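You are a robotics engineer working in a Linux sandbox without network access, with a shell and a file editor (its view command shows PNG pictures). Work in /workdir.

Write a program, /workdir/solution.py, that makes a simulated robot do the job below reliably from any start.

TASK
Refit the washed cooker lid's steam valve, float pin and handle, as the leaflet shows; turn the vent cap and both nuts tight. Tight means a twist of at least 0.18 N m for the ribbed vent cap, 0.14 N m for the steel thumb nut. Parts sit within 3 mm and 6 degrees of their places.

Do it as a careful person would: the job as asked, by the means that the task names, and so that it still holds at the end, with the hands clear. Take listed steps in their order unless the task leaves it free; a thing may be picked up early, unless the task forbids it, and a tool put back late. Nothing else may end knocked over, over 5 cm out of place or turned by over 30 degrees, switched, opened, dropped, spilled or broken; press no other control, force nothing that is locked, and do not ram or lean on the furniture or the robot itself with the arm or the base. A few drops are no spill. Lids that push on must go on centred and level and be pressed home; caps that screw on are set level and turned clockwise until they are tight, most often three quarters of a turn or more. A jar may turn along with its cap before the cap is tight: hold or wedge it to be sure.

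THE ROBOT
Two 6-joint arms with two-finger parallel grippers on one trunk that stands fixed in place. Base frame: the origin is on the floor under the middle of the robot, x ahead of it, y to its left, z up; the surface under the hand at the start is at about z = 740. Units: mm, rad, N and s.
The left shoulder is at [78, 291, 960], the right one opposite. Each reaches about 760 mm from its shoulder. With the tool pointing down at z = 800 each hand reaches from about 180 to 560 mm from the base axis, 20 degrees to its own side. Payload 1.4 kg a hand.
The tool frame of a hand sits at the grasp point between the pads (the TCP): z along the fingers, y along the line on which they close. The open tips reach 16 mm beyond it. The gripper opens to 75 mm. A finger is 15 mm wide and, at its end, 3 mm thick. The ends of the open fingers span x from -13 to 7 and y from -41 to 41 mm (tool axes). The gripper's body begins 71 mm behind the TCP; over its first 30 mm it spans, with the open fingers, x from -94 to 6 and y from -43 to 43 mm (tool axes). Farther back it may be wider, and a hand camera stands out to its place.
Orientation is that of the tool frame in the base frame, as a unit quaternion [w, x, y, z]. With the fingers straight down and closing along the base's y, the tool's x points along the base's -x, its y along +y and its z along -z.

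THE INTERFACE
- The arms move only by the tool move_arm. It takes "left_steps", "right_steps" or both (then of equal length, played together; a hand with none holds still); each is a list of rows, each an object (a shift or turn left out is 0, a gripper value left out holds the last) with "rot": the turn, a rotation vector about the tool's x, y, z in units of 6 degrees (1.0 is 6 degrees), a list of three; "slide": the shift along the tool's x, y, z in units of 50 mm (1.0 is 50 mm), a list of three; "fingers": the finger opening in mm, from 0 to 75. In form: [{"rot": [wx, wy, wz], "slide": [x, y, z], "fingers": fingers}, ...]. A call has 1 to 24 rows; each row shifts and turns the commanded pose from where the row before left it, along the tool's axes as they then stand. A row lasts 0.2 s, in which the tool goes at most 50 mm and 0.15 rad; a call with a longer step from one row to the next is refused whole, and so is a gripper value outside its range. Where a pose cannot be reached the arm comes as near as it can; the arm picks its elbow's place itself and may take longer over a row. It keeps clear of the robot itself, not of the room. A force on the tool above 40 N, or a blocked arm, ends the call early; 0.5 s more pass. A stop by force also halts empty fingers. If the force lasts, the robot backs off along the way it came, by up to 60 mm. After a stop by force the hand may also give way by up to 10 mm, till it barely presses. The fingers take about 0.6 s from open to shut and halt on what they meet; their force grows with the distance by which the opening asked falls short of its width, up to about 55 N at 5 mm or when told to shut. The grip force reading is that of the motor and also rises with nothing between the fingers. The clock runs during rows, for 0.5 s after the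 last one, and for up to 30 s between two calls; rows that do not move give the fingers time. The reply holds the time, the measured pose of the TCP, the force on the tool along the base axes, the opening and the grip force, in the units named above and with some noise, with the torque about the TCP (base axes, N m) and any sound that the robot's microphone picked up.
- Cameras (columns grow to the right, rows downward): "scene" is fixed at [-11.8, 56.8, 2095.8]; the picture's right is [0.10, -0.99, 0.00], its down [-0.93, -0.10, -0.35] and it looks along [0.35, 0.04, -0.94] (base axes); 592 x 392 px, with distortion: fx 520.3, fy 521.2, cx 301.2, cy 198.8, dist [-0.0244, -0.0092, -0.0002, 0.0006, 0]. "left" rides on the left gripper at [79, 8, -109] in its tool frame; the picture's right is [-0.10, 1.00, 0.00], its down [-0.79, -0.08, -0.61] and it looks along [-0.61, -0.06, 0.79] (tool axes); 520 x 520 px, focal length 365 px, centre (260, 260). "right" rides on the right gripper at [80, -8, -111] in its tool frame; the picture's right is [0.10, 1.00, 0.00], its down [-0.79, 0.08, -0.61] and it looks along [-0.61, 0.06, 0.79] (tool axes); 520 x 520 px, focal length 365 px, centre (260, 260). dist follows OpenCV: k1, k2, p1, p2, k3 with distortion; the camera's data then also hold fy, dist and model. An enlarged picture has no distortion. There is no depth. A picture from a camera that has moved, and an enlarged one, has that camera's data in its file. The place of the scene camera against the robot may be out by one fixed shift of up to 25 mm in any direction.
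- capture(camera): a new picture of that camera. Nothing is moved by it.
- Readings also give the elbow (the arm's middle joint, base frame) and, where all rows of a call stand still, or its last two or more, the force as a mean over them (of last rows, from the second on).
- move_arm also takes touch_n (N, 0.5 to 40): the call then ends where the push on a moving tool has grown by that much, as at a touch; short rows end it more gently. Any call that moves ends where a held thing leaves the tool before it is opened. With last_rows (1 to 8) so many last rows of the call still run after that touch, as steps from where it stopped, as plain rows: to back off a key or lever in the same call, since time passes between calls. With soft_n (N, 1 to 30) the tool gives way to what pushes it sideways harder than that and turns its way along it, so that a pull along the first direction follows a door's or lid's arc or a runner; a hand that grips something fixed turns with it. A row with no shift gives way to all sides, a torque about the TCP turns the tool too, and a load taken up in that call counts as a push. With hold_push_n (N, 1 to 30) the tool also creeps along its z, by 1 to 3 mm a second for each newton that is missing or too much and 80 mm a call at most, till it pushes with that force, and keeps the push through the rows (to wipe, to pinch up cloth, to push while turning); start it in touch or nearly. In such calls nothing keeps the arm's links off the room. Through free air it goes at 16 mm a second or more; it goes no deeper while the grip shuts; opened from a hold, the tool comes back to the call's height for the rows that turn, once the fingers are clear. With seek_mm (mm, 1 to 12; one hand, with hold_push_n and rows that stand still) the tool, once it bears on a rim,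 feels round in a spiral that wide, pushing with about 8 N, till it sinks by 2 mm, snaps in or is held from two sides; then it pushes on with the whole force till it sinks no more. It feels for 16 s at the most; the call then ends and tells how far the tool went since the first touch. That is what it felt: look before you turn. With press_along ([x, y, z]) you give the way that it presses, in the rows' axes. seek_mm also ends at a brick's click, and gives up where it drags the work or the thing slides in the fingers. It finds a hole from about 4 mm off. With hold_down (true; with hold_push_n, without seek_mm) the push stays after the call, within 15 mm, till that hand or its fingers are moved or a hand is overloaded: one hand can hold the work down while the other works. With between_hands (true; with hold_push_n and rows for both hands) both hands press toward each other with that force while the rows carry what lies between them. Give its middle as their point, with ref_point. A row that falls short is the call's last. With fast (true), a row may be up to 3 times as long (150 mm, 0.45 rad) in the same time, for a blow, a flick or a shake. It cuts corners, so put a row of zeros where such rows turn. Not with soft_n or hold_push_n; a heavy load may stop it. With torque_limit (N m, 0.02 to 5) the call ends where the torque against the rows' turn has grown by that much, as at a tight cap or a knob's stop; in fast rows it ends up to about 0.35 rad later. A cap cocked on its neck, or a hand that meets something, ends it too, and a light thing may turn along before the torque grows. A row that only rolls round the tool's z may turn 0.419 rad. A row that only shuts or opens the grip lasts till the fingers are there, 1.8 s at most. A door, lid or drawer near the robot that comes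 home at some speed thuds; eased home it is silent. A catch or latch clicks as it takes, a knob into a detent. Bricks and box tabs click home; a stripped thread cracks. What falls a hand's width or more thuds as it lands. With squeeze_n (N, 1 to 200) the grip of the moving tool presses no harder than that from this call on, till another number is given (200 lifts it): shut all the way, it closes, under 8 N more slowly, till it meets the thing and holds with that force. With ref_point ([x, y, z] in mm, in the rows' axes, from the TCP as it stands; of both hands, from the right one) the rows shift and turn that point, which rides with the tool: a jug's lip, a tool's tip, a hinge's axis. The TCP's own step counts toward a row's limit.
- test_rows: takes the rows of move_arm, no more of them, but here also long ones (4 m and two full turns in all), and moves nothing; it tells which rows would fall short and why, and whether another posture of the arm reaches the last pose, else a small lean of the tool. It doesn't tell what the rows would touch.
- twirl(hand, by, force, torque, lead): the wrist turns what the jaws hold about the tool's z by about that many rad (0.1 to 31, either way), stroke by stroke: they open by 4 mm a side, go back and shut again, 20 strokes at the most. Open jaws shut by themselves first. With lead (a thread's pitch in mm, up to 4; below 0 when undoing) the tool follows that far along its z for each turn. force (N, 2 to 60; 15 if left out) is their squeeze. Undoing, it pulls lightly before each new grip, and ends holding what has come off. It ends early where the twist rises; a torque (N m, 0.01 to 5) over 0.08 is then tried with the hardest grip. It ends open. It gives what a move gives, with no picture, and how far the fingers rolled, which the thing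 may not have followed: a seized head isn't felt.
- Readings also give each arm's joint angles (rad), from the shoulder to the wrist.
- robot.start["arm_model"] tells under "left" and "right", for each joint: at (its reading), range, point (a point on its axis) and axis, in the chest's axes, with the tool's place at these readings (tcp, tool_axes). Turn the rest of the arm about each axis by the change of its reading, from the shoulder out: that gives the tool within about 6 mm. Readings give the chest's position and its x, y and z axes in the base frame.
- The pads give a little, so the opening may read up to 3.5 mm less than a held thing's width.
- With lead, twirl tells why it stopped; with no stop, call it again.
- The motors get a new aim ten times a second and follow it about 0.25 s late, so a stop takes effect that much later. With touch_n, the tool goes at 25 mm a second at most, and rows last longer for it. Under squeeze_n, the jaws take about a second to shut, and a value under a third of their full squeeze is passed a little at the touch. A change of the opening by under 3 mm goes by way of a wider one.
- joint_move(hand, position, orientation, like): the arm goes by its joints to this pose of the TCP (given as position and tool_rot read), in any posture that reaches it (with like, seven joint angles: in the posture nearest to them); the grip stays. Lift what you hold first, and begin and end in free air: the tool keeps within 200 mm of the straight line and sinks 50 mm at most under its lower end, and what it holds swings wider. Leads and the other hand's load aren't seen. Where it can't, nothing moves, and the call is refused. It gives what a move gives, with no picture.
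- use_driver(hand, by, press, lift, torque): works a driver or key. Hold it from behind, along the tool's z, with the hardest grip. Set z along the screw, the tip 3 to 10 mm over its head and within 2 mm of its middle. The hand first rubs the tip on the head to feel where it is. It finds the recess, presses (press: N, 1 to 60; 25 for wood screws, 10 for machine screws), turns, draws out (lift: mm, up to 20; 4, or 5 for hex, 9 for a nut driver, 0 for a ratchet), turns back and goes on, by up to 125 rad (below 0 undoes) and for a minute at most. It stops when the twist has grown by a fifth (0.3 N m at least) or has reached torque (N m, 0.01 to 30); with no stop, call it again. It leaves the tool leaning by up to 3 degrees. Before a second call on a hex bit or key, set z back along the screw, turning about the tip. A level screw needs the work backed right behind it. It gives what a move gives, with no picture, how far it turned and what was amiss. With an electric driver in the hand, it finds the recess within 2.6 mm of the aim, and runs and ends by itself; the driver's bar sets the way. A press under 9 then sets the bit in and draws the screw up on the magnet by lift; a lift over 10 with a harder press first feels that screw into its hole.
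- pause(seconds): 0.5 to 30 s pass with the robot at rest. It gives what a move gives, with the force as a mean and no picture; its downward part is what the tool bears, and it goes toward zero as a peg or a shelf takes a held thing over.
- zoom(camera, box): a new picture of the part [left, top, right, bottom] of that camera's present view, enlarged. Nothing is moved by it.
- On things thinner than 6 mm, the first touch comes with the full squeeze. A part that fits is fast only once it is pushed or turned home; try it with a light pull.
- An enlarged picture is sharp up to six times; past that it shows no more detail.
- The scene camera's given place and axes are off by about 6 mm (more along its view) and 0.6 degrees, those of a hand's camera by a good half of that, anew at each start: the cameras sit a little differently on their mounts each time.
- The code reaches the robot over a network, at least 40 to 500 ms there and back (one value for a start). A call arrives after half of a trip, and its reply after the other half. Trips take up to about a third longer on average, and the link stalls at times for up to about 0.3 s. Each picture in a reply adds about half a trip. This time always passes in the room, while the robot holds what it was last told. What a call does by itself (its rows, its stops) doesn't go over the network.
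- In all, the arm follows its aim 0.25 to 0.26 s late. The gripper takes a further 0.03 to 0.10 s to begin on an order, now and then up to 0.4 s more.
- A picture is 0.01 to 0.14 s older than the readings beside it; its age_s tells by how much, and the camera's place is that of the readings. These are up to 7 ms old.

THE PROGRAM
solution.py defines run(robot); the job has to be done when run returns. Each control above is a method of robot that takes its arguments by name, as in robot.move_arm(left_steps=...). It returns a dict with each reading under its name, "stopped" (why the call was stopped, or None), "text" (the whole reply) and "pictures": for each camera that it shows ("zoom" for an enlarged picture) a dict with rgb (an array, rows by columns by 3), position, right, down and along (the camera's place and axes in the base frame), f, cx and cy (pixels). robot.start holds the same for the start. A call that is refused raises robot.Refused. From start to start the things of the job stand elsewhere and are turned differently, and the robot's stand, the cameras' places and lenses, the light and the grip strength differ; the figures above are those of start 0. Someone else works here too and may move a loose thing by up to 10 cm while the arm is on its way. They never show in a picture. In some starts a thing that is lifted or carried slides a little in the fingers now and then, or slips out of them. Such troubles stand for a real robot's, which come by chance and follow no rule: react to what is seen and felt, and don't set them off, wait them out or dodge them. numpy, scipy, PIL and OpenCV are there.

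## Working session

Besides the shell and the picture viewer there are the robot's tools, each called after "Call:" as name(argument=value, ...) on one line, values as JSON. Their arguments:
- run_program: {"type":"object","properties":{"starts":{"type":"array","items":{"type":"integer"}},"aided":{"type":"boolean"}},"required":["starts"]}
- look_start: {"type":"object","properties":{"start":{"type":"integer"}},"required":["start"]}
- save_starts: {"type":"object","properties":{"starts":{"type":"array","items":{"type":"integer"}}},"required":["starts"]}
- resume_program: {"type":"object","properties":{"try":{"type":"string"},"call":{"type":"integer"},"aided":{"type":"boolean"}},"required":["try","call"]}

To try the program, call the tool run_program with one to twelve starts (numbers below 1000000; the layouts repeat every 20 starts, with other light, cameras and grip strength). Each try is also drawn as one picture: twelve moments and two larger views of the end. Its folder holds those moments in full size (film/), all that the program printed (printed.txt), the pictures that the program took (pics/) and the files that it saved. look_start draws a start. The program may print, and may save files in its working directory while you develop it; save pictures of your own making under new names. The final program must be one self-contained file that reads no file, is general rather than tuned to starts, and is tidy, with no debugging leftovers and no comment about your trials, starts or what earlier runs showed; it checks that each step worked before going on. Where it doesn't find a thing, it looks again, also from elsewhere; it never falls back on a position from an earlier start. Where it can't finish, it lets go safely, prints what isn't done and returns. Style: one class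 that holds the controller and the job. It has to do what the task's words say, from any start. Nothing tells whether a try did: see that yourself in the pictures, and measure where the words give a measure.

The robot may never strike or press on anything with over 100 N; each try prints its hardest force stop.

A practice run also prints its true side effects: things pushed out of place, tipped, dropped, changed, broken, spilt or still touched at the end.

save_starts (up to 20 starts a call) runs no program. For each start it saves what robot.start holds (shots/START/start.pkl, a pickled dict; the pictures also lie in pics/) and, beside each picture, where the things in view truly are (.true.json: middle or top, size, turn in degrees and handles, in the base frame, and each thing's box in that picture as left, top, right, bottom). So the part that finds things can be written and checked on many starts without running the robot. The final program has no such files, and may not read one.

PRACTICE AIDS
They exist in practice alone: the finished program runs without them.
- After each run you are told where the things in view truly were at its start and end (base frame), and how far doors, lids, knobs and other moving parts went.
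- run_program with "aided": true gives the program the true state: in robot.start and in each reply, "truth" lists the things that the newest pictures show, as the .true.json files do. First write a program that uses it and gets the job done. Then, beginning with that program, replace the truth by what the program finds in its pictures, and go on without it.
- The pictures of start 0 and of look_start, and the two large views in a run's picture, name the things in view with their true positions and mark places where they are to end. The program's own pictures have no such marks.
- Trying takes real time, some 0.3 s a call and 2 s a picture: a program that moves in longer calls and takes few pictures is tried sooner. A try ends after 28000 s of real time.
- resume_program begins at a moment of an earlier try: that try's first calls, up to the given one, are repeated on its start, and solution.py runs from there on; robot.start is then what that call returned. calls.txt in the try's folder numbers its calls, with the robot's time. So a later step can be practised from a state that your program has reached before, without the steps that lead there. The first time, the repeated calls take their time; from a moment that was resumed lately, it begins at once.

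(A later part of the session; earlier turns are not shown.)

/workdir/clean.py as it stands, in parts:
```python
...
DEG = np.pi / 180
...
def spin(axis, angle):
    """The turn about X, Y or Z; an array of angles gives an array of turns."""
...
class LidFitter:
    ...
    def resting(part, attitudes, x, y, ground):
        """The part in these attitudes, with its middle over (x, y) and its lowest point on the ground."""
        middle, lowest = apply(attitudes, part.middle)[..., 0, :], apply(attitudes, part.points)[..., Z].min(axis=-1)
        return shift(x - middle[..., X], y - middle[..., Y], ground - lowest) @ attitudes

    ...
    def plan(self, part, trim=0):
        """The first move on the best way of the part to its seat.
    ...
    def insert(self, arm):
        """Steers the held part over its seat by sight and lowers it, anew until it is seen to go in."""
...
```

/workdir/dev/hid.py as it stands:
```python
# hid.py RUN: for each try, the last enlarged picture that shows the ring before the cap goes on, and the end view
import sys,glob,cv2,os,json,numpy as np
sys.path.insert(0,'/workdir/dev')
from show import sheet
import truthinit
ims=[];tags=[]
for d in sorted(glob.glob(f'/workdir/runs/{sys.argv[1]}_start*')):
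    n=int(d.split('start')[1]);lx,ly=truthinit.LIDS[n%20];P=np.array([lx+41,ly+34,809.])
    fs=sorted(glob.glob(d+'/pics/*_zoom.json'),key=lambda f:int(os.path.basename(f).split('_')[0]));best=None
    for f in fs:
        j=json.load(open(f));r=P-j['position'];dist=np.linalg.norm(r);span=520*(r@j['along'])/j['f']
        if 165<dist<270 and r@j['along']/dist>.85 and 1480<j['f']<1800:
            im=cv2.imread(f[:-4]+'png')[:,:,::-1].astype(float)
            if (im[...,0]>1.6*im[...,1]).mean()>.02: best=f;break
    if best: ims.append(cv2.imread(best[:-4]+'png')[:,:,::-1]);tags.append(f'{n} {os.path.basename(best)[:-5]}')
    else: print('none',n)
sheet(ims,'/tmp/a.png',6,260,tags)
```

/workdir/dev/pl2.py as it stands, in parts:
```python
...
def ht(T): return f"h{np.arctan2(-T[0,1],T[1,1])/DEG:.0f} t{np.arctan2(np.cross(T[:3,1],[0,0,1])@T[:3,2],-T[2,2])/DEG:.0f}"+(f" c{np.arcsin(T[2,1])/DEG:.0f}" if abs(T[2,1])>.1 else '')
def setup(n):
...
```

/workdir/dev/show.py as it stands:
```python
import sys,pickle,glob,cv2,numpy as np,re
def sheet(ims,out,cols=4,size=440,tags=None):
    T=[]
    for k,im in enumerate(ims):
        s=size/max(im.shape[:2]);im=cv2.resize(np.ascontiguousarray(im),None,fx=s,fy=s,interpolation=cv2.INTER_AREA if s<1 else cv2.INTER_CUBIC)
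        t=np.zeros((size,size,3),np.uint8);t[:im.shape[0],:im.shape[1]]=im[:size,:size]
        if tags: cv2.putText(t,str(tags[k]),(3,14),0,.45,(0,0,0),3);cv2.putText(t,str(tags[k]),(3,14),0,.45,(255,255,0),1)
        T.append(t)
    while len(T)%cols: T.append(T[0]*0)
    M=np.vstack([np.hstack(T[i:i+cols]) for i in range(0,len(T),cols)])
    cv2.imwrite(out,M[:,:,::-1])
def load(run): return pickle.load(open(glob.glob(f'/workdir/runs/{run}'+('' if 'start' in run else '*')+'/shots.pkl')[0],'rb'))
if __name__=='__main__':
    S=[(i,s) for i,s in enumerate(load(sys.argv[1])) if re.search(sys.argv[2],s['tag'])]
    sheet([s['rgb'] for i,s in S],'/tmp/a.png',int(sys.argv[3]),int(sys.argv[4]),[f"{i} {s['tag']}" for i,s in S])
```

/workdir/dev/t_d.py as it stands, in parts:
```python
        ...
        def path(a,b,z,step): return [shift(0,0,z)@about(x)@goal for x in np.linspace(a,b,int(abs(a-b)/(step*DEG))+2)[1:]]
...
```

View /workdir/runs/045_start256/film.png

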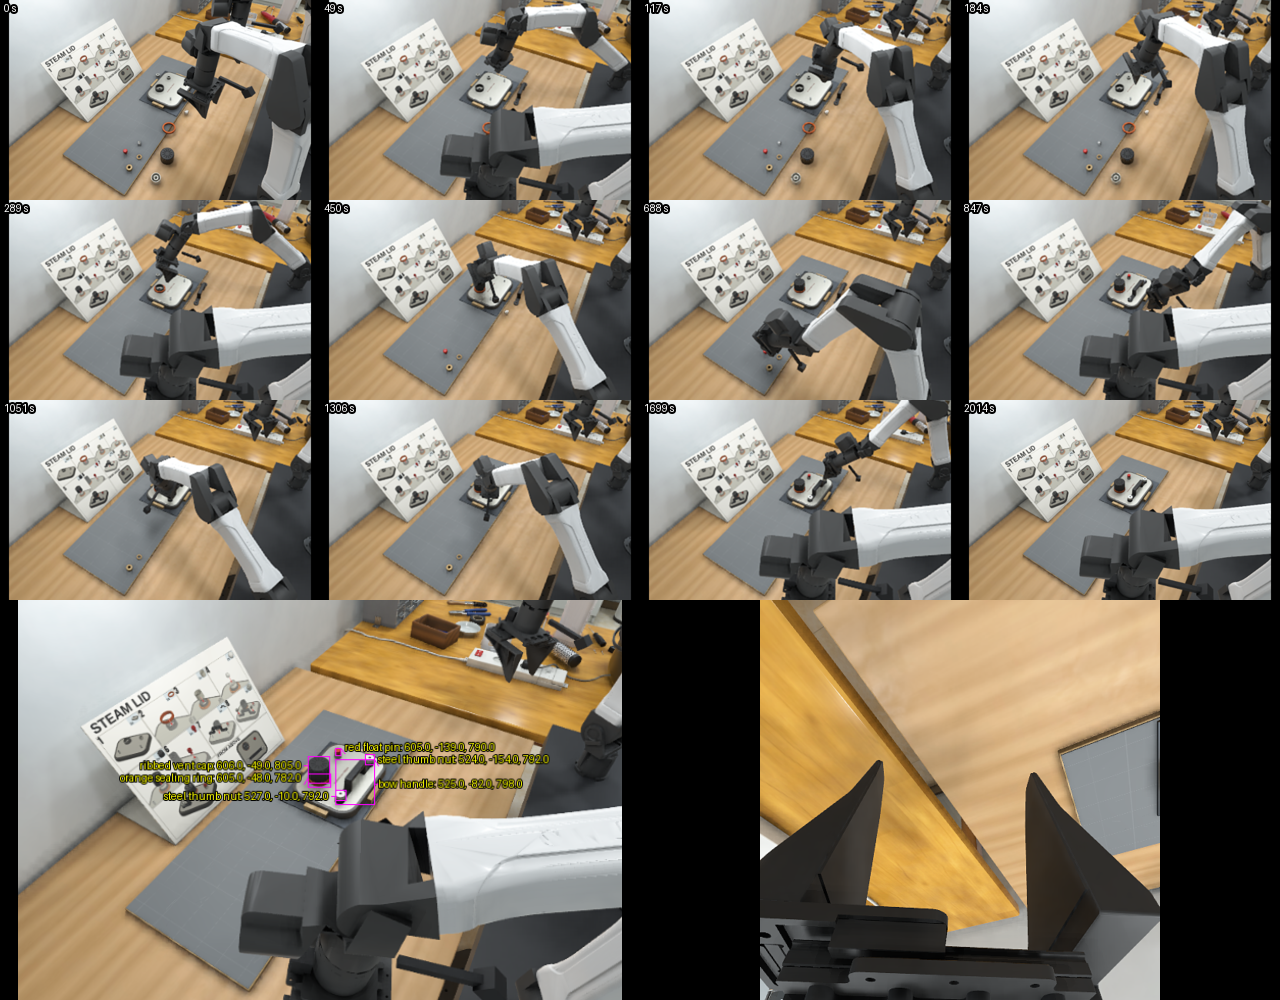

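```bash
cd /workdir && cat > /tmp/chk.py <<'EOF'
import sys;sys.path.insert(0,'/workdir/dev')
from pl2 import *
import resource
for k,A,xy in [(0,np.eye(4),(750,150)),(1,np.eye(4),(735,60)),(2,np.eye(4),(735,100)),(3,np.eye(4),(735,50)),(4,spin(Y,np.pi/2),(725,60)),(5,spin(Z,np.pi/2)@spin(X,94*DEG),(725,120)),(2,np.eye(4),(755,0))]:
    s=setup(16)
    for p in s.parts[:k]: p.pose=s.lid@p.seat
    p=s.parts[k];p.pose=P=s.resting(p,A,*xy,752);t0=time.time();tr=[]
    dep=s.departure
    s.departure=lambda part,pose,trim=0:(tr.append(trim),dep(part,pose,trim))[1]
    try: m=s.plan(p);print(p.name,max(tr),m.arm.name,round(m.value,1),ht(P@m.grasp),round(time.time()-t0),flush=True)
    except Setback as e: print(e,max(tr),round(time.time()-t0),flush=True)
print(resource.getrusage(0).ru_maxrss/1e3,'MB')
EOF
timeout 200 python3 /tmp/chk.py; cmp solution.py clean.py && cp solution.py dev/clean_046.py
```

```text
sealing ring 0 left -7.0 h-15 t55 2
valve body 0 left -4.3 h-15 t60 3
valve ball 3.5 left -2.1 h-19 t54 1
vent cap 0 left -3.6 h-15 t60 3
float pin 3.5 left -6.5 h-0 t52 c-20 11
the handle lies where no hand can take it 7.0 11
the valve ball lies where no hand can take it 7.0 3
197.2 MB
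```

Call:
run_program(starts=[263,264,265,266,267,268,269,270,271,272,273,274])

```text
start 263: the program ran to its end; ended at 1242 s after 820 calls; force stops 0; side effects: none; picture: runs/046_start263/film.png
truly, at the start (base frame, mm): orange sealing ring middle [497.0, 178.0, 756.0], turned -36.0 degrees; steam valve body middle [467.0, 330.0, 766.0], turned -42.0 degrees; steel valve ball middle [535.0, 487.0, 760.0], turned -17.0 degrees; red float pin middle [352.0, 140.0, 751.0], turned 28.0 degrees; bow handle middle [378.0, -133.0, 769.0], turned 171.0 degrees; ribbed vent cap middle [629.0, 362.0, 771.0], turned -178.0 degrees; steel thumb nut middle [593.0, -202.0, 759.0], turned -8.0 degrees; steel thumb nut middle [400.0, -193.0, 750.0], turned -118.0 degrees; spare cooker lid middle [515.0, 17.0, 776.0], turned -90.0 degrees; grey work board middle [560.0, 147.0, 755.0], turned -90.0 degrees
truly, at the end (base frame, mm): orange sealing ring middle [556.0, 51.0, 782.0], turned -24.0 degrees; red float pin middle [554.0, -39.0, 790.0], turned -8.0 degrees; bow handle middle [475.0, 18.0, 798.0], turned -91.0 degrees; ribbed vent cap middle [556.0, 51.0, 805.0], turned 136.0 degrees; steel thumb nut middle [474.0, -54.0, 792.0], turned -27.0 degrees; steel thumb nut middle [476.0, 90.0, 792.0], turned 6.0 degrees; power strip switch middle [395.0, -748.0, 781.0], turned to 12.0 degrees (shut -12.0, open 12.0)
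truly, parts that move: power strip switch turns from -12 (shut) to 12 (open) degrees: 12 at the start, 12 to 12 on the way, 12 at the end
The vent cap stands firm against 0.96 N m
The left nut stands firm against 0.31 N m
The right nut stands firm against 0.36 N m
Done: the sealing ring, 1.0 mm and 0.2 degrees off
Done: the valve body, 0.6 mm and 0.1 degrees off
Done: the valve ball, 0.4 mm and 0.0 degrees off
Done: the vent cap, 0.4 mm and 0.3 degrees off
Done: the float pin, 0.4 mm and 0.3 degrees off
Done: the handle, 0.7 mm and 0.2 degrees off
Done: the left nut, 0.1 mm and 0.5 degrees off
Done: the right nut, 0.5 mm and 1.4 degrees off

start 264: the program ran to its end; ended at 1562 s after 1128 calls; force stops 0; side effects: none; picture: runs/046_start264/film.png
truly, at the start (base frame, mm): orange sealing ring middle [370.0, 274.0, 744.0], turned -121.0 degrees; steam valve body middle [496.0, 196.0, 760.0], turned 99.0 degrees; steel valve ball middle [544.0, 475.0, 760.0], turned 131.0 degrees; red float pin middle [498.0, 414.0, 751.0], turned 90.0 degrees; bow handle middle [470.0, -308.0, 760.0], turned -42.0 degrees; ribbed vent cap middle [733.0, 215.0, 771.0], turned -116.0 degrees; steel thumb nut middle [474.0, -151.0, 747.0], turned -30.0 degrees; steel thumb nut middle [667.0, -275.0, 759.0], turned -125.0 degrees; spare cooker lid middle [615.0, -33.0, 776.0], turned -90.0 degrees
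truly, at the end (base frame, mm): orange sealing ring middle [656.0, 1.0, 782.0], turned 148.0 degrees; red float pin middle [654.0, -89.0, 790.0], turned -16.0 degrees; bow handle middle [576.0, -33.0, 798.0], turned 89.0 degrees; ribbed vent cap middle [656.0, 1.0, 805.0], turned -162.0 degrees; steel thumb nut middle [577.0, 40.0, 792.0], turned -50.0 degrees; steel thumb nut middle [574.0, -104.0, 792.0], turned -155.0 degrees
The vent cap stands firm against 0.86 N m
The left nut stands firm against 0.25 N m
The right nut stands firm against 0.34 N m
Done: the sealing ring, 0.4 mm and 0.1 degrees off
Done: the valve body, 0.6 mm and 0.2 degrees off
Done: the valve ball, 0.5 mm and 0.0 degrees off
Done: the vent cap, 0.3 mm and 0.4 degrees off
Done: the float pin, 0.6 mm and 0.7 degrees off
Done: the handle, 0.7 mm and 0.4 degrees off
Done: the left nut, 0.1 mm and 0.4 degrees off
Done: the right nut, 0.5 mm and 0.1 degrees off

start 265: the program ran to its end; ended at 1412 s after 805 calls; force stops 0; side effects: none; picture: runs/046_start265/film.png
truly, at the start (base frame, mm): orange sealing ring middle [414.0, 282.0, 756.0], turned 77.0 degrees; steam valve body middle [551.0, 388.0, 766.0], turned 128.0 degrees; steel valve ball middle [628.0, 171.0, 760.0], turned -109.0 degrees; red float pin middle [544.0, 185.0, 763.0], turned 166.0 degrees; bow handle middle [352.0, -161.0, 760.0], turned -105.0 degrees; ribbed vent cap middle [461.0, 537.0, 769.0], turned -159.0 degrees; steel thumb nut middle [520.0, -223.0, 759.0], turned -143.0 degrees; steel thumb nut middle [432.0, -261.0, 747.0], turned 39.0 degrees; spare cooker lid middle [515.0, 17.0, 776.0], turned -90.0 degrees; grey work board middle [560.0, 147.0, 755.0], turned -90.0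 degrees
truly, at the end (base frame, mm): orange sealing ring middle [556.0, 51.0, 782.0], turned 45.0 degrees; red float pin middle [553.0, -39.0, 790.0], turned 136.0 degrees; bow handle middle [475.0, 17.0, 798.0], turned -91.0 degrees; ribbed vent cap middle [556.0, 51.0, 805.0], turned 122.0 degrees; steel thumb nut middle [476.0, 90.0, 792.0], turned -133.0 degrees; steel thumb nut middle [474.0, -54.0, 792.0], turned 32.0 degrees; power strip switch middle [395.0, -748.0, 781.0], turned to 12.0 degrees (shut -12.0, open 12.0)
truly, parts that move: power strip switch turns from -12 (shut) to 12 (open) degrees: 12 at the start, 12 to 12 on the way, 12 at the end
The vent cap stands firm against 0.89 N m
The left nut stands firm against 0.44 N m
The right nut stands firm against 0.43 N m
Done: the sealing ring, 0.5 mm and 0.4 degrees off
Done: the valve body, 0.8 mm and 0.4 degrees off
Done: the valve ball, 0.3 mm and 0.0 degrees off
Done: the vent cap, 0.2 mm and 0.7 degrees off
Done: the float pin, 0.6 mm and 0.7 degrees off
Done: the handle, 0.8 mm and 0.2 degrees off
Done: the left nut, 0.2 mm and 0.3 degrees off
Done: the right nut, 0.1 mm and 0.4 degrees off

start 266: the program ran to its end; ended at 1244 s after 864 calls; force stops 0; side effects: none; picture: runs/046_start266/film.png
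truly, at the start (base frame, mm): orange sealing ring middle [261.0, 394.0, 744.0], turned 170.0 degrees; steam valve body middle [501.0, 509.0, 766.0], turned 122.0 degrees; steel valve ball middle [488.0, 324.0, 760.0], turned 18.0 degrees; red float pin middle [574.0, 523.0, 763.0], turned -179.0 degrees; bow handle middle [609.0, -137.0, 772.0], turned -119.0 degrees; ribbed vent cap middle [364.0, 347.0, 759.0], turned 45.0 degrees; steel thumb nut middle [418.0, -108.0, 759.0], turned 175.0 degrees; steel thumb nut middle [380.0, -38.0, 747.0], turned -17.0 degrees; spare cooker lid middle [515.0, 67.0, 776.0], turned -90.0 degrees; grey work board middle [560.0, 197.0, 755.0], turned -90.0 degrees
truly, at the end (base frame, mm): orange sealing ring middle [556.0, 101.0, 782.0], turned -164.0 degrees; red float pin middle [553.0, 11.0, 790.0], turned 120.0 degrees; bow handle middle [475.0, 68.0, 798.0], turned -91.0 degrees; ribbed vent cap middle [556.0, 101.0, 805.0], turned -1.0 degrees; steel thumb nut middle [474.0, -4.0, 792.0], turned 141.0 degrees; steel thumb nut middle [476.0, 140.0, 792.0], turned -15.0 degrees; power strip switch middle [395.0, -698.0, 781.0], turned to 12.0 degrees (shut -12.0, open 12.0); grey work board middle [560.0, 197.0, 755.0], turned -90.0 degrees
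truly, parts that move: power strip switch turns from -12 (shut) to 12 (open) degrees: 12 at the start, 12 to 12 on the way, 12 at the end
The vent cap stands firm against 0.88 N m
The left nut stands firm against 0.32 N m
The right nut stands firm against 0.42 N m
Done: the sealing ring, 0.5 mm and 0.1 degrees off
Done: the valve body, 0.6 mm and 0.0 degrees off
Done: the valve ball, 0.6 mm and 0.0 degrees off
Done: the vent cap, 0.6 mm and 0.3 degrees off
Done: the float pin, 0.6 mm and 0.4 degrees off
Done: the handle, 0.9 mm and 0.4 degrees off
Done: the left nut, 0.5 mm and 0.4 degrees off
Done: the right nut, 0.3 mm and 0.2 degrees off

start 267: the program ran to its end; ended at 1333 s after 901 calls; force stops 0; side effects: none; picture: runs/046_start267/film.png
truly, at the start (base frame, mm): orange sealing ring middle [497.0, 163.0, 756.0], turned 95.0 degrees; steam valve body middle [564.0, 276.0, 766.0], turned 103.0 degrees; steel valve ball middle [487.0, 60.0, 760.0], turned -38.0 degrees; red float pin middle [425.0, 253.0, 763.0], turned 5.0 degrees; bow handle middle [375.0, -257.0, 768.0], turned -14.0 degrees; ribbed vent cap middle [369.0, 215.0, 759.0], turned 10.0 degrees; steel thumb nut middle [347.0, -40.0, 747.0], turned -115.0 degrees; steel thumb nut middle [357.0, -108.0, 747.0], turned 101.0 degrees; spare cooker lid middle [515.0, -83.0, 776.0], turned -90.0 degrees; grey work board middle [560.0, 47.0, 755.0], turned -90.0 degrees
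truly, at the end (base frame, mm): orange sealing ring middle [555.0, -49.0, 782.0], turned 65.0 degrees; red float pin middle [554.0, -139.0, 790.0], turned 3.0 degrees; bow handle middle [475.0, -83.0, 798.0], turned 89.0 degrees; ribbed vent cap middle [556.0, -49.0, 805.0], turned 8.0 degrees; steel thumb nut middle [476.0, -10.0, 792.0], turned -160.0 degrees; steel thumb nut middle [474.0, -154.0, 792.0], turned 57.0 degrees
The vent cap stands firm against 0.72 N m
The left nut stands firm against 0.31 N m
The right nut stands firm against 0.35 N m
Done: the sealing ring, 0.5 mm and 0.1 degrees off
Done: the valve body, 0.6 mm and 0.1 degrees off
Done: the valve ball, 0.2 mm and 0.0 degrees off
Done: the vent cap, 0.2 mm and 0.6 degrees off
Done: the float pin, 0.6 mm and 1.0 degrees off
Done: the handle, 1.0 mm and 0.3 degrees off
Done: the left nut, 0.2 mm and 0.7 degrees off
Done: the right nut, 0.4 mm and 0.2 degrees off

start 268: the program ran to its end; ended at 2629 s after 1580 calls; force stops 0; side effects: none; picture: runs/046_start268/film.png
truly, at the start (base frame, mm): orange sealing ring middle [465.0, 284.0, 744.0], turned -73.0 degrees; steam valve body middle [501.0, 117.0, 754.0], turned 126.0 degrees; steel valve ball middle [496.0, 215.0, 748.0], turned 9.0 degrees; red float pin middle [755.0, 159.0, 763.0], turned 128.0 degrees; bow handle middle [519.0, -323.0, 760.0], turned 131.0 degrees; ribbed vent cap middle [576.0, 197.0, 771.0], turned -159.0 degrees; steel thumb nut middle [544.0, -200.0, 747.0], turned 134.0 degrees; steel thumb nut middle [712.0, -345.0, 747.0], turned 51.0 degrees
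truly, at the end (base frame, mm): orange sealing ring middle [706.0, -48.0, 782.0], turned -151.0 degrees; red float pin middle [704.0, -139.0, 790.0], turned 57.0 degrees; bow handle middle [624.0, -82.0, 798.0], turned -91.0 degrees; ribbed vent cap middle [706.0, -49.0, 805.0], turned 172.0 degrees; steel thumb nut middle [626.0, -10.0, 792.0], turned 71.0 degrees; steel thumb nut middle [624.0, -154.0, 792.0], turned -158.0 degrees
The vent cap stands firm against 0.45 N m
Setback: the handle is not where it was
Setback: the handle sits badly in the fingers
Setback: the handle sits badly in the fingers
The left nut stands firm against 0.37 N m
Setback: the right arm was stopped on its way: stopped in row 9 (right hand): the held thing left the tool; the commanded pose is now the measured one
The right nut stands firm against 0.35 N m
Done: the sealing ring, 0.5 mm and 0.0 degrees off
Done: the valve body, 0.4 mm and 0.2 degrees off
Done: the valve ball, 0.4 mm and 0.0 degrees off
Done: the vent cap, 0.1 mm and 0.3 degrees off
Done: the float pin, 0.3 mm and 1.0 degrees off
Done: the handle, 0.1 mm and 0.3 degrees off
Done: the left nut, 0.7 mm and 0.7 degrees off
Done: the right nut, 0.3 mm and 0.7 degrees off

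start 269: the program ran to its end; ended at 1226 s after 817 calls; force stops 0; side effects: none; picture: runs/046_start269/film.png
truly, at the start (base frame, mm): orange sealing ring middle [429.0, 581.0, 753.0], turned -32.0 degrees; steam valve body middle [547.0, 226.0, 766.0], turned 11.0 degrees; steel valve ball middle [577.0, 390.0, 760.0], turned -81.0 degrees; red float pin middle [393.0, 414.0, 751.0], turned 57.0 degrees; bow handle middle [578.0, -149.0, 772.0], turned -77.0 degrees; ribbed vent cap middle [391.0, 227.0, 766.0], turned -37.0 degrees; steel thumb nut middle [386.0, -209.0, 747.0], turned -50.0 degrees; steel thumb nut middle [516.0, -196.0, 747.0], turned -26.0 degrees; spare cooker lid middle [515.0, 67.0, 776.0], turned -90.0 degrees; grey work board middle [560.0, 197.0, 755.0], turned -90.0 degrees
truly, at the end (base frame, mm): orange sealing ring middle [556.0, 100.0, 782.0], turned -126.0 degrees; red float pin middle [553.0, 11.0, 790.0], turned 0.0 degrees; bow handle middle [475.0, 68.0, 798.0], turned -91.0 degrees; ribbed vent cap middle [556.0, 101.0, 805.0], turned -112.0 degrees; steel thumb nut middle [474.0, -4.0, 792.0], turned -68.0 degrees; steel thumb nut middle [476.0, 140.0, 792.0], turned -122.0 degrees; grey work board middle [560.0, 197.0, 755.0], turned -90.0 degrees
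truly, parts that move: power strip switch turns from -12 (shut) to 12 (open) degrees: 12 at the start, 12 to 12 on the way, 12 at the end
The vent cap stands firm against 0.89 N m
The left nut stands firm against 0.45 N m
The right nut stands firm against 0.32 N m
Done: the sealing ring, 1.0 mm and 0.2 degrees off
Done: the valve body, 0.6 mm and 0.2 degrees off
Done: the valve ball, 0.3 mm and 0.0 degrees off
Done: the vent cap, 0.4 mm and 0.4 degrees off
Done: the float pin, 0.6 mm and 0.8 degrees off
Done: the handle, 0.7 mm and 0.3 degrees off
Done: the left nut, 0.3 mm and 0.2 degrees off
Done: the right nut, 0.1 mm and 0.3 degrees off

start 270: the program ran to its end; ended at 1306 s after 830 calls; force stops 0; side effects: none; picture: runs/046_start270/film.png
truly, at the start (base frame, mm): orange sealing ring middle [324.0, 128.0, 744.0], turned -93.0 degrees; steam valve body middle [348.0, 218.0, 754.0], turned -7.0 degrees; steel valve ball middle [612.0, 392.0, 760.0], turned 60.0 degrees; red float pin middle [473.0, 543.0, 763.0], turned 16.0 degrees; bow handle middle [545.0, -99.0, 772.0], turned -157.0 degrees; ribbed vent cap middle [615.0, 249.0, 771.0], turned 104.0 degrees; steel thumb nut middle [478.0, -240.0, 747.0], turned -121.0 degrees; steel thumb nut middle [361.0, -105.0, 747.0], turned -71.0 degrees; spare cooker lid middle [515.0, 67.0, 776.0], turned -90.0 degrees; grey work board middle [560.0, 197.0, 755.0], turned -90.0 degrees
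truly, at the end (base frame, mm): orange sealing ring middle [556.0, 101.0, 782.0], turned -79.0 degrees; red float pin middle [553.0, 11.0, 790.0], turned -46.0 degrees; bow handle middle [475.0, 68.0, 798.0], turned -91.0 degrees; ribbed vent cap middle [556.0, 101.0, 805.0], turned 76.0 degrees; steel thumb nut middle [474.0, -4.0, 792.0], turned -121.0 degrees; steel thumb nut middle [476.0, 140.0, 792.0], turned -57.0 degrees; power strip switch middle [395.0, -698.0, 781.0], turned to 12.0 degrees (shut -12.0, open 12.0); grey work board middle [560.0, 197.0, 755.0], turned -90.0 degrees
truly, parts that move: power strip switch turns from -12 (shut) to 12 (open) degrees: 12 at the start, 12 to 12 on the way, 12 at the end
The vent cap stands firm against 0.60 N m
The left nut stands firm against 0.41 N m
The right nut stands firm against 0.37 N m
Done: the sealing ring, 0.7 mm and 0.3 degrees off
Done: the valve body, 0.1 mm and 0.3 degrees off
Done: the valve ball, 0.5 mm and 0.0 degrees off
Done: the vent cap, 0.1 mm and 0.7 degrees off
Done: the float pin, 0.6 mm and 1.6 degrees off
Done: the handle, 1.0 mm and 0.4 degrees off
Done: the left nut, 0.1 mm and 1.4 degrees off
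Done: the right nut, 0.3 mm and 1.0 degrees off

start 271: the program ran to its end; ended at 1303 s after 889 calls; force stops 0; side effects: none; picture: runs/046_start271/film.png
truly, at the start (base frame, mm): orange sealing ring middle [297.0, 216.0, 744.0], turned -27.0 degrees; steam valve body middle [522.0, 175.0, 766.0], turned 143.0 degrees; steel valve ball middle [458.0, 426.0, 760.0], turned 69.0 degrees; red float pin middle [361.0, 83.0, 751.0], turned -56.0 degrees; bow handle middle [356.0, -219.0, 750.0], turned -104.0 degrees; ribbed vent cap middle [468.0, 277.0, 771.0], turned -50.0 degrees; steel thumb nut middle [539.0, -329.0, 747.0], turned -150.0 degrees; steel thumb nut middle [350.0, -22.0, 747.0], turned 23.0 degrees; spare cooker lid middle [515.0, -33.0, 776.0], turned -90.0 degrees; grey work board middle [560.0, 97.0, 755.0], turned -90.0 degrees
truly, at the end (base frame, mm): orange sealing ring middle [556.0, 1.0, 782.0], turned -134.0 degrees; red float pin middle [553.0, -89.0, 790.0], turned -74.0 degrees; bow handle middle [475.0, -32.0, 798.0], turned -91.0 degrees; ribbed vent cap middle [556.0, 1.0, 805.0], turned -95.0 degrees; steel thumb nut middle [474.0, -104.0, 792.0], turned -152.0 degrees; steel thumb nut middle [476.0, 40.0, 792.0], turned -7.0 degrees
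Setback: the sealing ring is not where it was
The vent cap stands firm against 0.95 N m
The left nut stands firm against 0.35 N m
The right nut stands firm against 0.34 N m
Done: the sealing ring, 0.1 mm and 0.1 degrees off
Done: the valve body, 0.7 mm and 0.1 degrees off
Done: the valve ball, 0.7 mm and 0.0 degrees off
Done: the vent cap, 0.1 mm and 0.6 degrees off
Done: the float pin, 0.9 mm and 0.6 degrees off
Done: the handle, 0.7 mm and 0.2 degrees off
Done: the left nut, 0.4 mm and 0.4 degrees off
Done: the right nut, 0.3 mm and 0.3 degrees off

start 272: the program ran to its end; ended at 1474 s after 883 calls; force stops 0; side effects: none; picture: runs/046_start272/film.png
truly, at the start (base frame, mm): orange sealing ring middle [427.0, 528.0, 753.0], turned 128.0 degrees; steam valve body middle [357.0, 196.0, 754.0], turned -40.0 degrees; steel valve ball middle [501.0, 291.0, 760.0], turned -8.0 degrees; red float pin middle [596.0, 239.0, 763.0], turned -140.0 degrees; bow handle middle [555.0, -213.0, 769.0], turned -74.0 degrees; ribbed vent cap middle [602.0, 325.0, 771.0], turned 119.0 degrees; steel thumb nut middle [365.0, 91.0, 747.0], turned 55.0 degrees; steel thumb nut middle [348.0, -11.0, 747.0], turned -108.0 degrees; spare cooker lid middle [515.0, 17.0, 776.0], turned -90.0 degrees; grey work board middle [560.0, 147.0, 755.0], turned -90.0 degrees
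truly, at the end (base frame, mm): orange sealing ring middle [556.0, 50.0, 782.0], turned 61.0 degrees; red float pin middle [554.0, -39.0, 790.0], turned -166.0 degrees; bow handle middle [475.0, 18.0, 798.0], turned 89.0 degrees; ribbed vent cap middle [556.0, 51.0, 805.0], turned 75.0 degrees; steel thumb nut middle [476.0, 90.0, 792.0], turned 38.0 degrees; steel thumb nut middle [474.0, -54.0, 792.0], turned -156.0 degrees; power strip switch middle [395.0, -748.0, 781.0], turned to 12.0 degrees (shut -12.0, open 12.0)
truly, parts that move: power strip switch turns from -12 (shut) to 12 (open) degrees: 12 at the start, 12 to 12 on the way, 12 at the end
Setback: the sealing ring is not where it was
The vent cap stands firm against 0.88 N m
Setback: the handle sits badly in the fingers
The left nut stands firm against 0.34 N m
The right nut stands firm against 0.39 N m
Done: the sealing ring, 0.5 mm and 0.2 degrees off
Done: the valve body, 0.7 mm and 0.1 degrees off
Done: the valve ball, 0.6 mm and 0.0 degrees off
Done: the vent cap, 0.3 mm and 0.3 degrees off
Done: the float pin, 0.1 mm and 1.0 degrees off
Done: the handle, 0.6 mm and 0.4 degrees off
Done: the left nut, 0.2 mm and 0.3 degrees off
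Done: the right nut, 0.1 mm and 0.3 degrees off

start 273: the program ran to its end; ended at 1499 s after 829 calls; force stops 0; side effects: none; picture: runs/046_start273/film.png
truly, at the start (base frame, mm): orange sealing ring middle [498.0, 405.0, 756.0], turned 35.0 degrees; steam valve body middle [393.0, 402.0, 759.0], turned -75.0 degrees; steel valve ball middle [550.0, 168.0, 760.0], turned -87.0 degrees; red float pin middle [574.0, 110.0, 763.0], turned -91.0 degrees; bow handle middle [461.0, -189.0, 772.0], turned -166.0 degrees; ribbed vent cap middle [364.0, 223.0, 759.0], turned -110.0 degrees; steel thumb nut middle [511.0, -347.0, 747.0], turned 104.0 degrees; steel thumb nut middle [508.0, -301.0, 747.0], turned -131.0 degrees; grey work board middle [560.0, 97.0, 755.0], turned -90.0 degrees; spare cooker lid middle [515.0, -33.0, 776.0], turned -90.0 degrees
truly, at the end (base frame, mm): orange sealing ring middle [555.0, 1.0, 782.0], turned -11.0 degrees; red float pin middle [554.0, -89.0, 790.0], turned -121.0 degrees; bow handle middle [476.0, -32.0, 798.0], turned -91.0 degrees; ribbed vent cap middle [556.0, 1.0, 805.0], turned -171.0 degrees; steel thumb nut middle [474.0, -104.0, 792.0], turned 103.0 degrees; steel thumb nut middle [476.0, 40.0, 792.0], turned 171.0 degrees
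The vent cap stands firm against 0.73 N m
The left nut stands firm against 0.40 N m
The right nut stands firm against 0.32 N m
Done: the sealing ring, 0.3 mm and 0.1 degrees off
Done: the valve body, 0.7 mm and 0.1 degrees off
Done: the valve ball, 0.7 mm and 0.0 degrees off
Done: the vent cap, 0.4 mm and 0.2 degrees off
Done: the float pin, 0.8 mm and 0.7 degrees off
Done: the handle, 0.7 mm and 0.3 degrees off
Done: the left nut, 0.5 mm and 0.1 degrees off
Done: the right nut, 0.8 mm and 0.2 degrees off

start 274: the program ran to its end; ended at 1445 s after 887 calls; force stops 0; side effects: none; picture: runs/046_start274/film.png
truly, at the start (base frame, mm): orange sealing ring middle [306.0, -130.0, 744.0], turned 20.0 degrees; steam valve body middle [578.0, 197.0, 766.0], turned 39.0 degrees; steel valve ball middle [374.0, 359.0, 748.0], turned 66.0 degrees; red float pin middle [475.0, 100.0, 763.0], turned -24.0 degrees; bow handle middle [510.0, -248.0, 772.0], turned 0.0 degrees; ribbed vent cap middle [602.0, 117.0, 771.0], turned 107.0 degrees; steel thumb nut middle [568.0, -291.0, 759.0], turned 54.0 degrees; steel thumb nut middle [567.0, -343.0, 750.0], turned 26.0 degrees
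truly, at the end (base frame, mm): orange sealing ring middle [556.0, -48.0, 782.0], turned -26.0 degrees; red float pin middle [554.0, -139.0, 790.0], turned -55.0 degrees; bow handle middle [475.0, -82.0, 798.0], turned 89.0 degrees; ribbed vent cap middle [556.0, -49.0, 805.0], turned 75.0 degrees; steel thumb nut middle [476.0, -10.0, 792.0], turned 67.0 degrees; steel thumb nut middle [474.0, -154.0, 792.0], turned -30.0 degrees
The vent cap stands firm against 0.83 N m
The left nut stands firm against 0.33 N m
Setback: the right nut is not where it was
The right nut stands firm against 0.42 N m
Done: the sealing ring, 0.9 mm and 0.0 degrees off
Done: the valve body, 0.7 mm and 0.0 degrees off
Done: the valve ball, 0.5 mm and 0.0 degrees off
Done: the vent cap, 0.3 mm and 0.3 degrees off
Done: the float pin, 1.0 mm and 1.5 degrees off
Done: the handle, 0.8 mm and 0.3 degrees off
Done: the left nut, 0.7 mm and 0.7 degrees off
Done: the right nut, 0.3 mm and 0.5 degrees off
```

```bash
cd /workdir && python3 dev/hid.py 046
```

```text
(no output)
```

View /tmp/a.png

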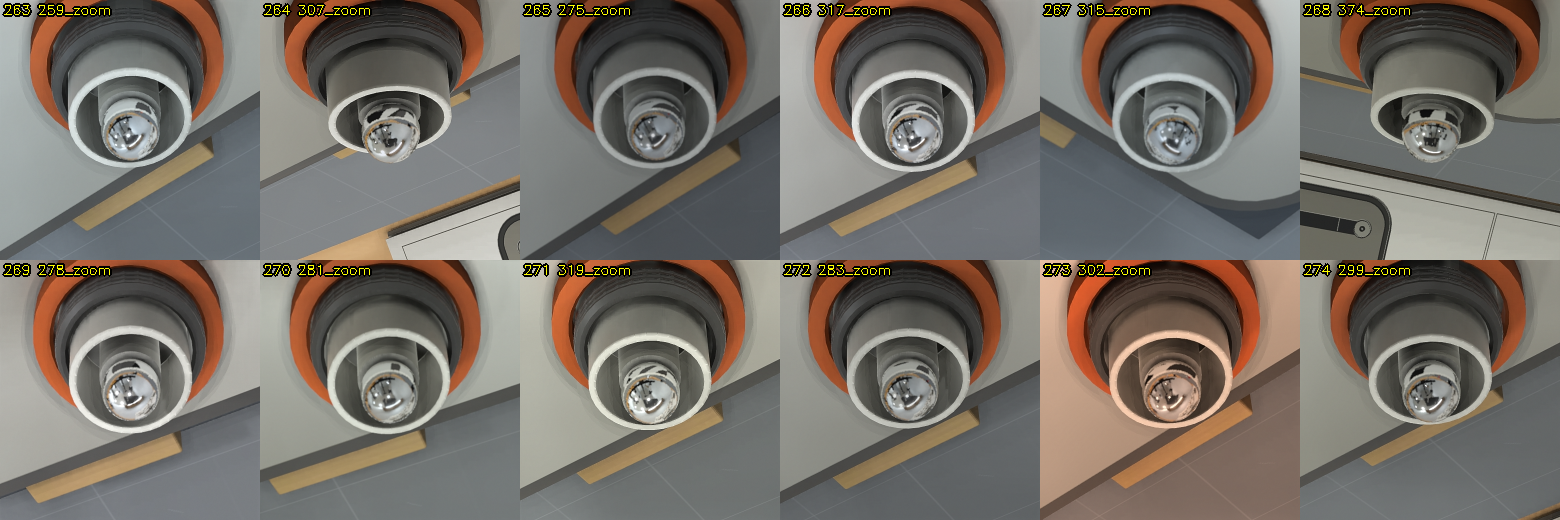

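View /workdir/runs/046_start268/film.png

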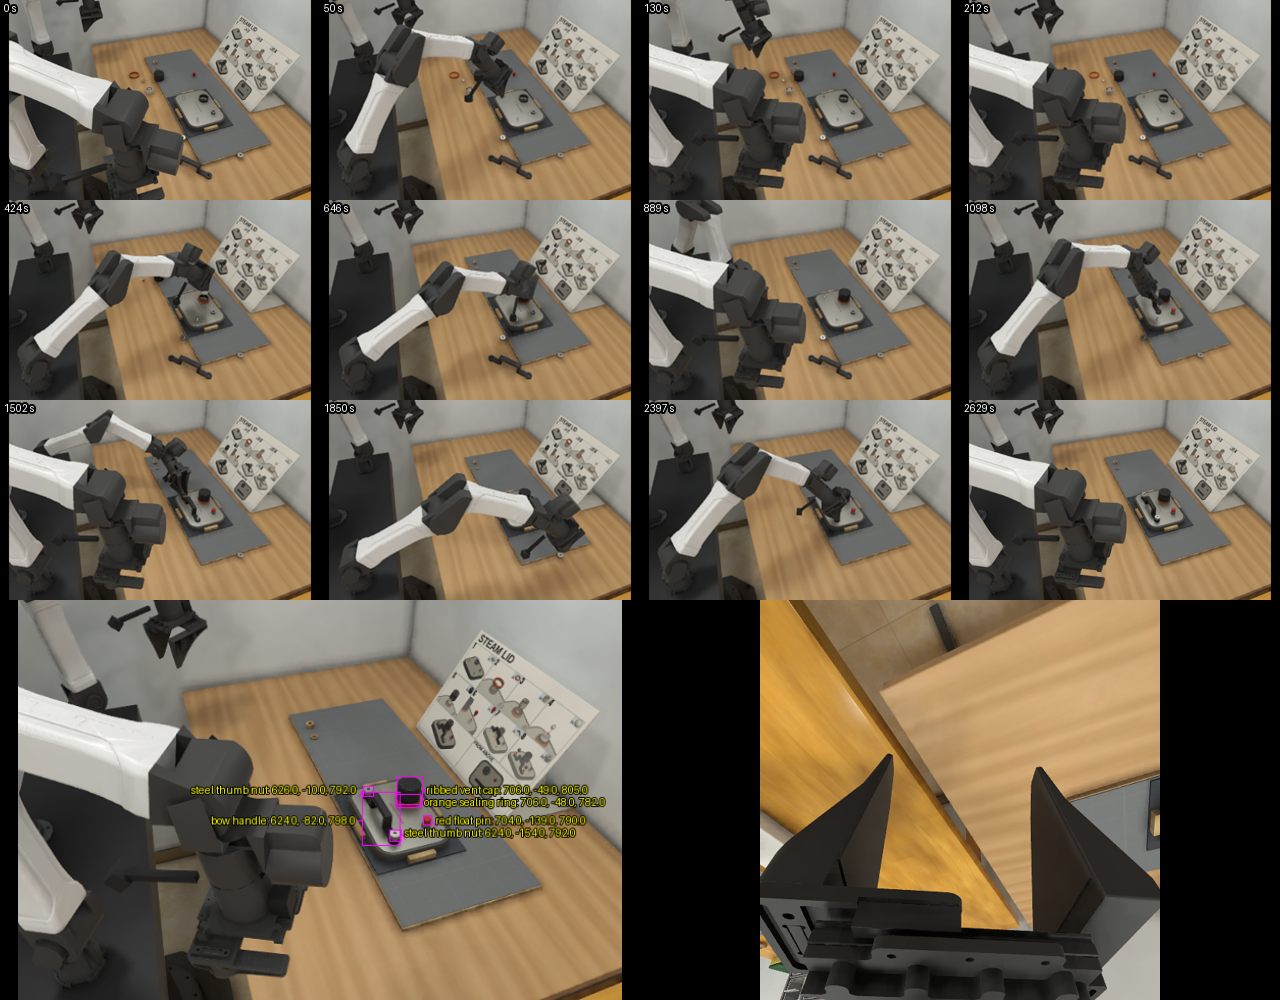

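```bash
cd /workdir && cmp solution.py runs/046_start274/solution.py && echo same && grep -nE "open\(|pickle|truth'|self\.log|sys\.path" solution.py; grep -n "^class \|^import\|^from" solution.py; wc -l solution.py
```

```text
same
7:from contextlib import suppress
8:from types import SimpleNamespace as Record
10:import cv2
11:import numpy as np
12:from numpy.linalg import inv, norm
13:from scipy.optimize import least_squares
14:from scipy.spatial.distance import cdist
15:from scipy.spatial.transform import Rotation
297:class Setback(Exception):
301:class LidFitter:
1602 solution.py
```

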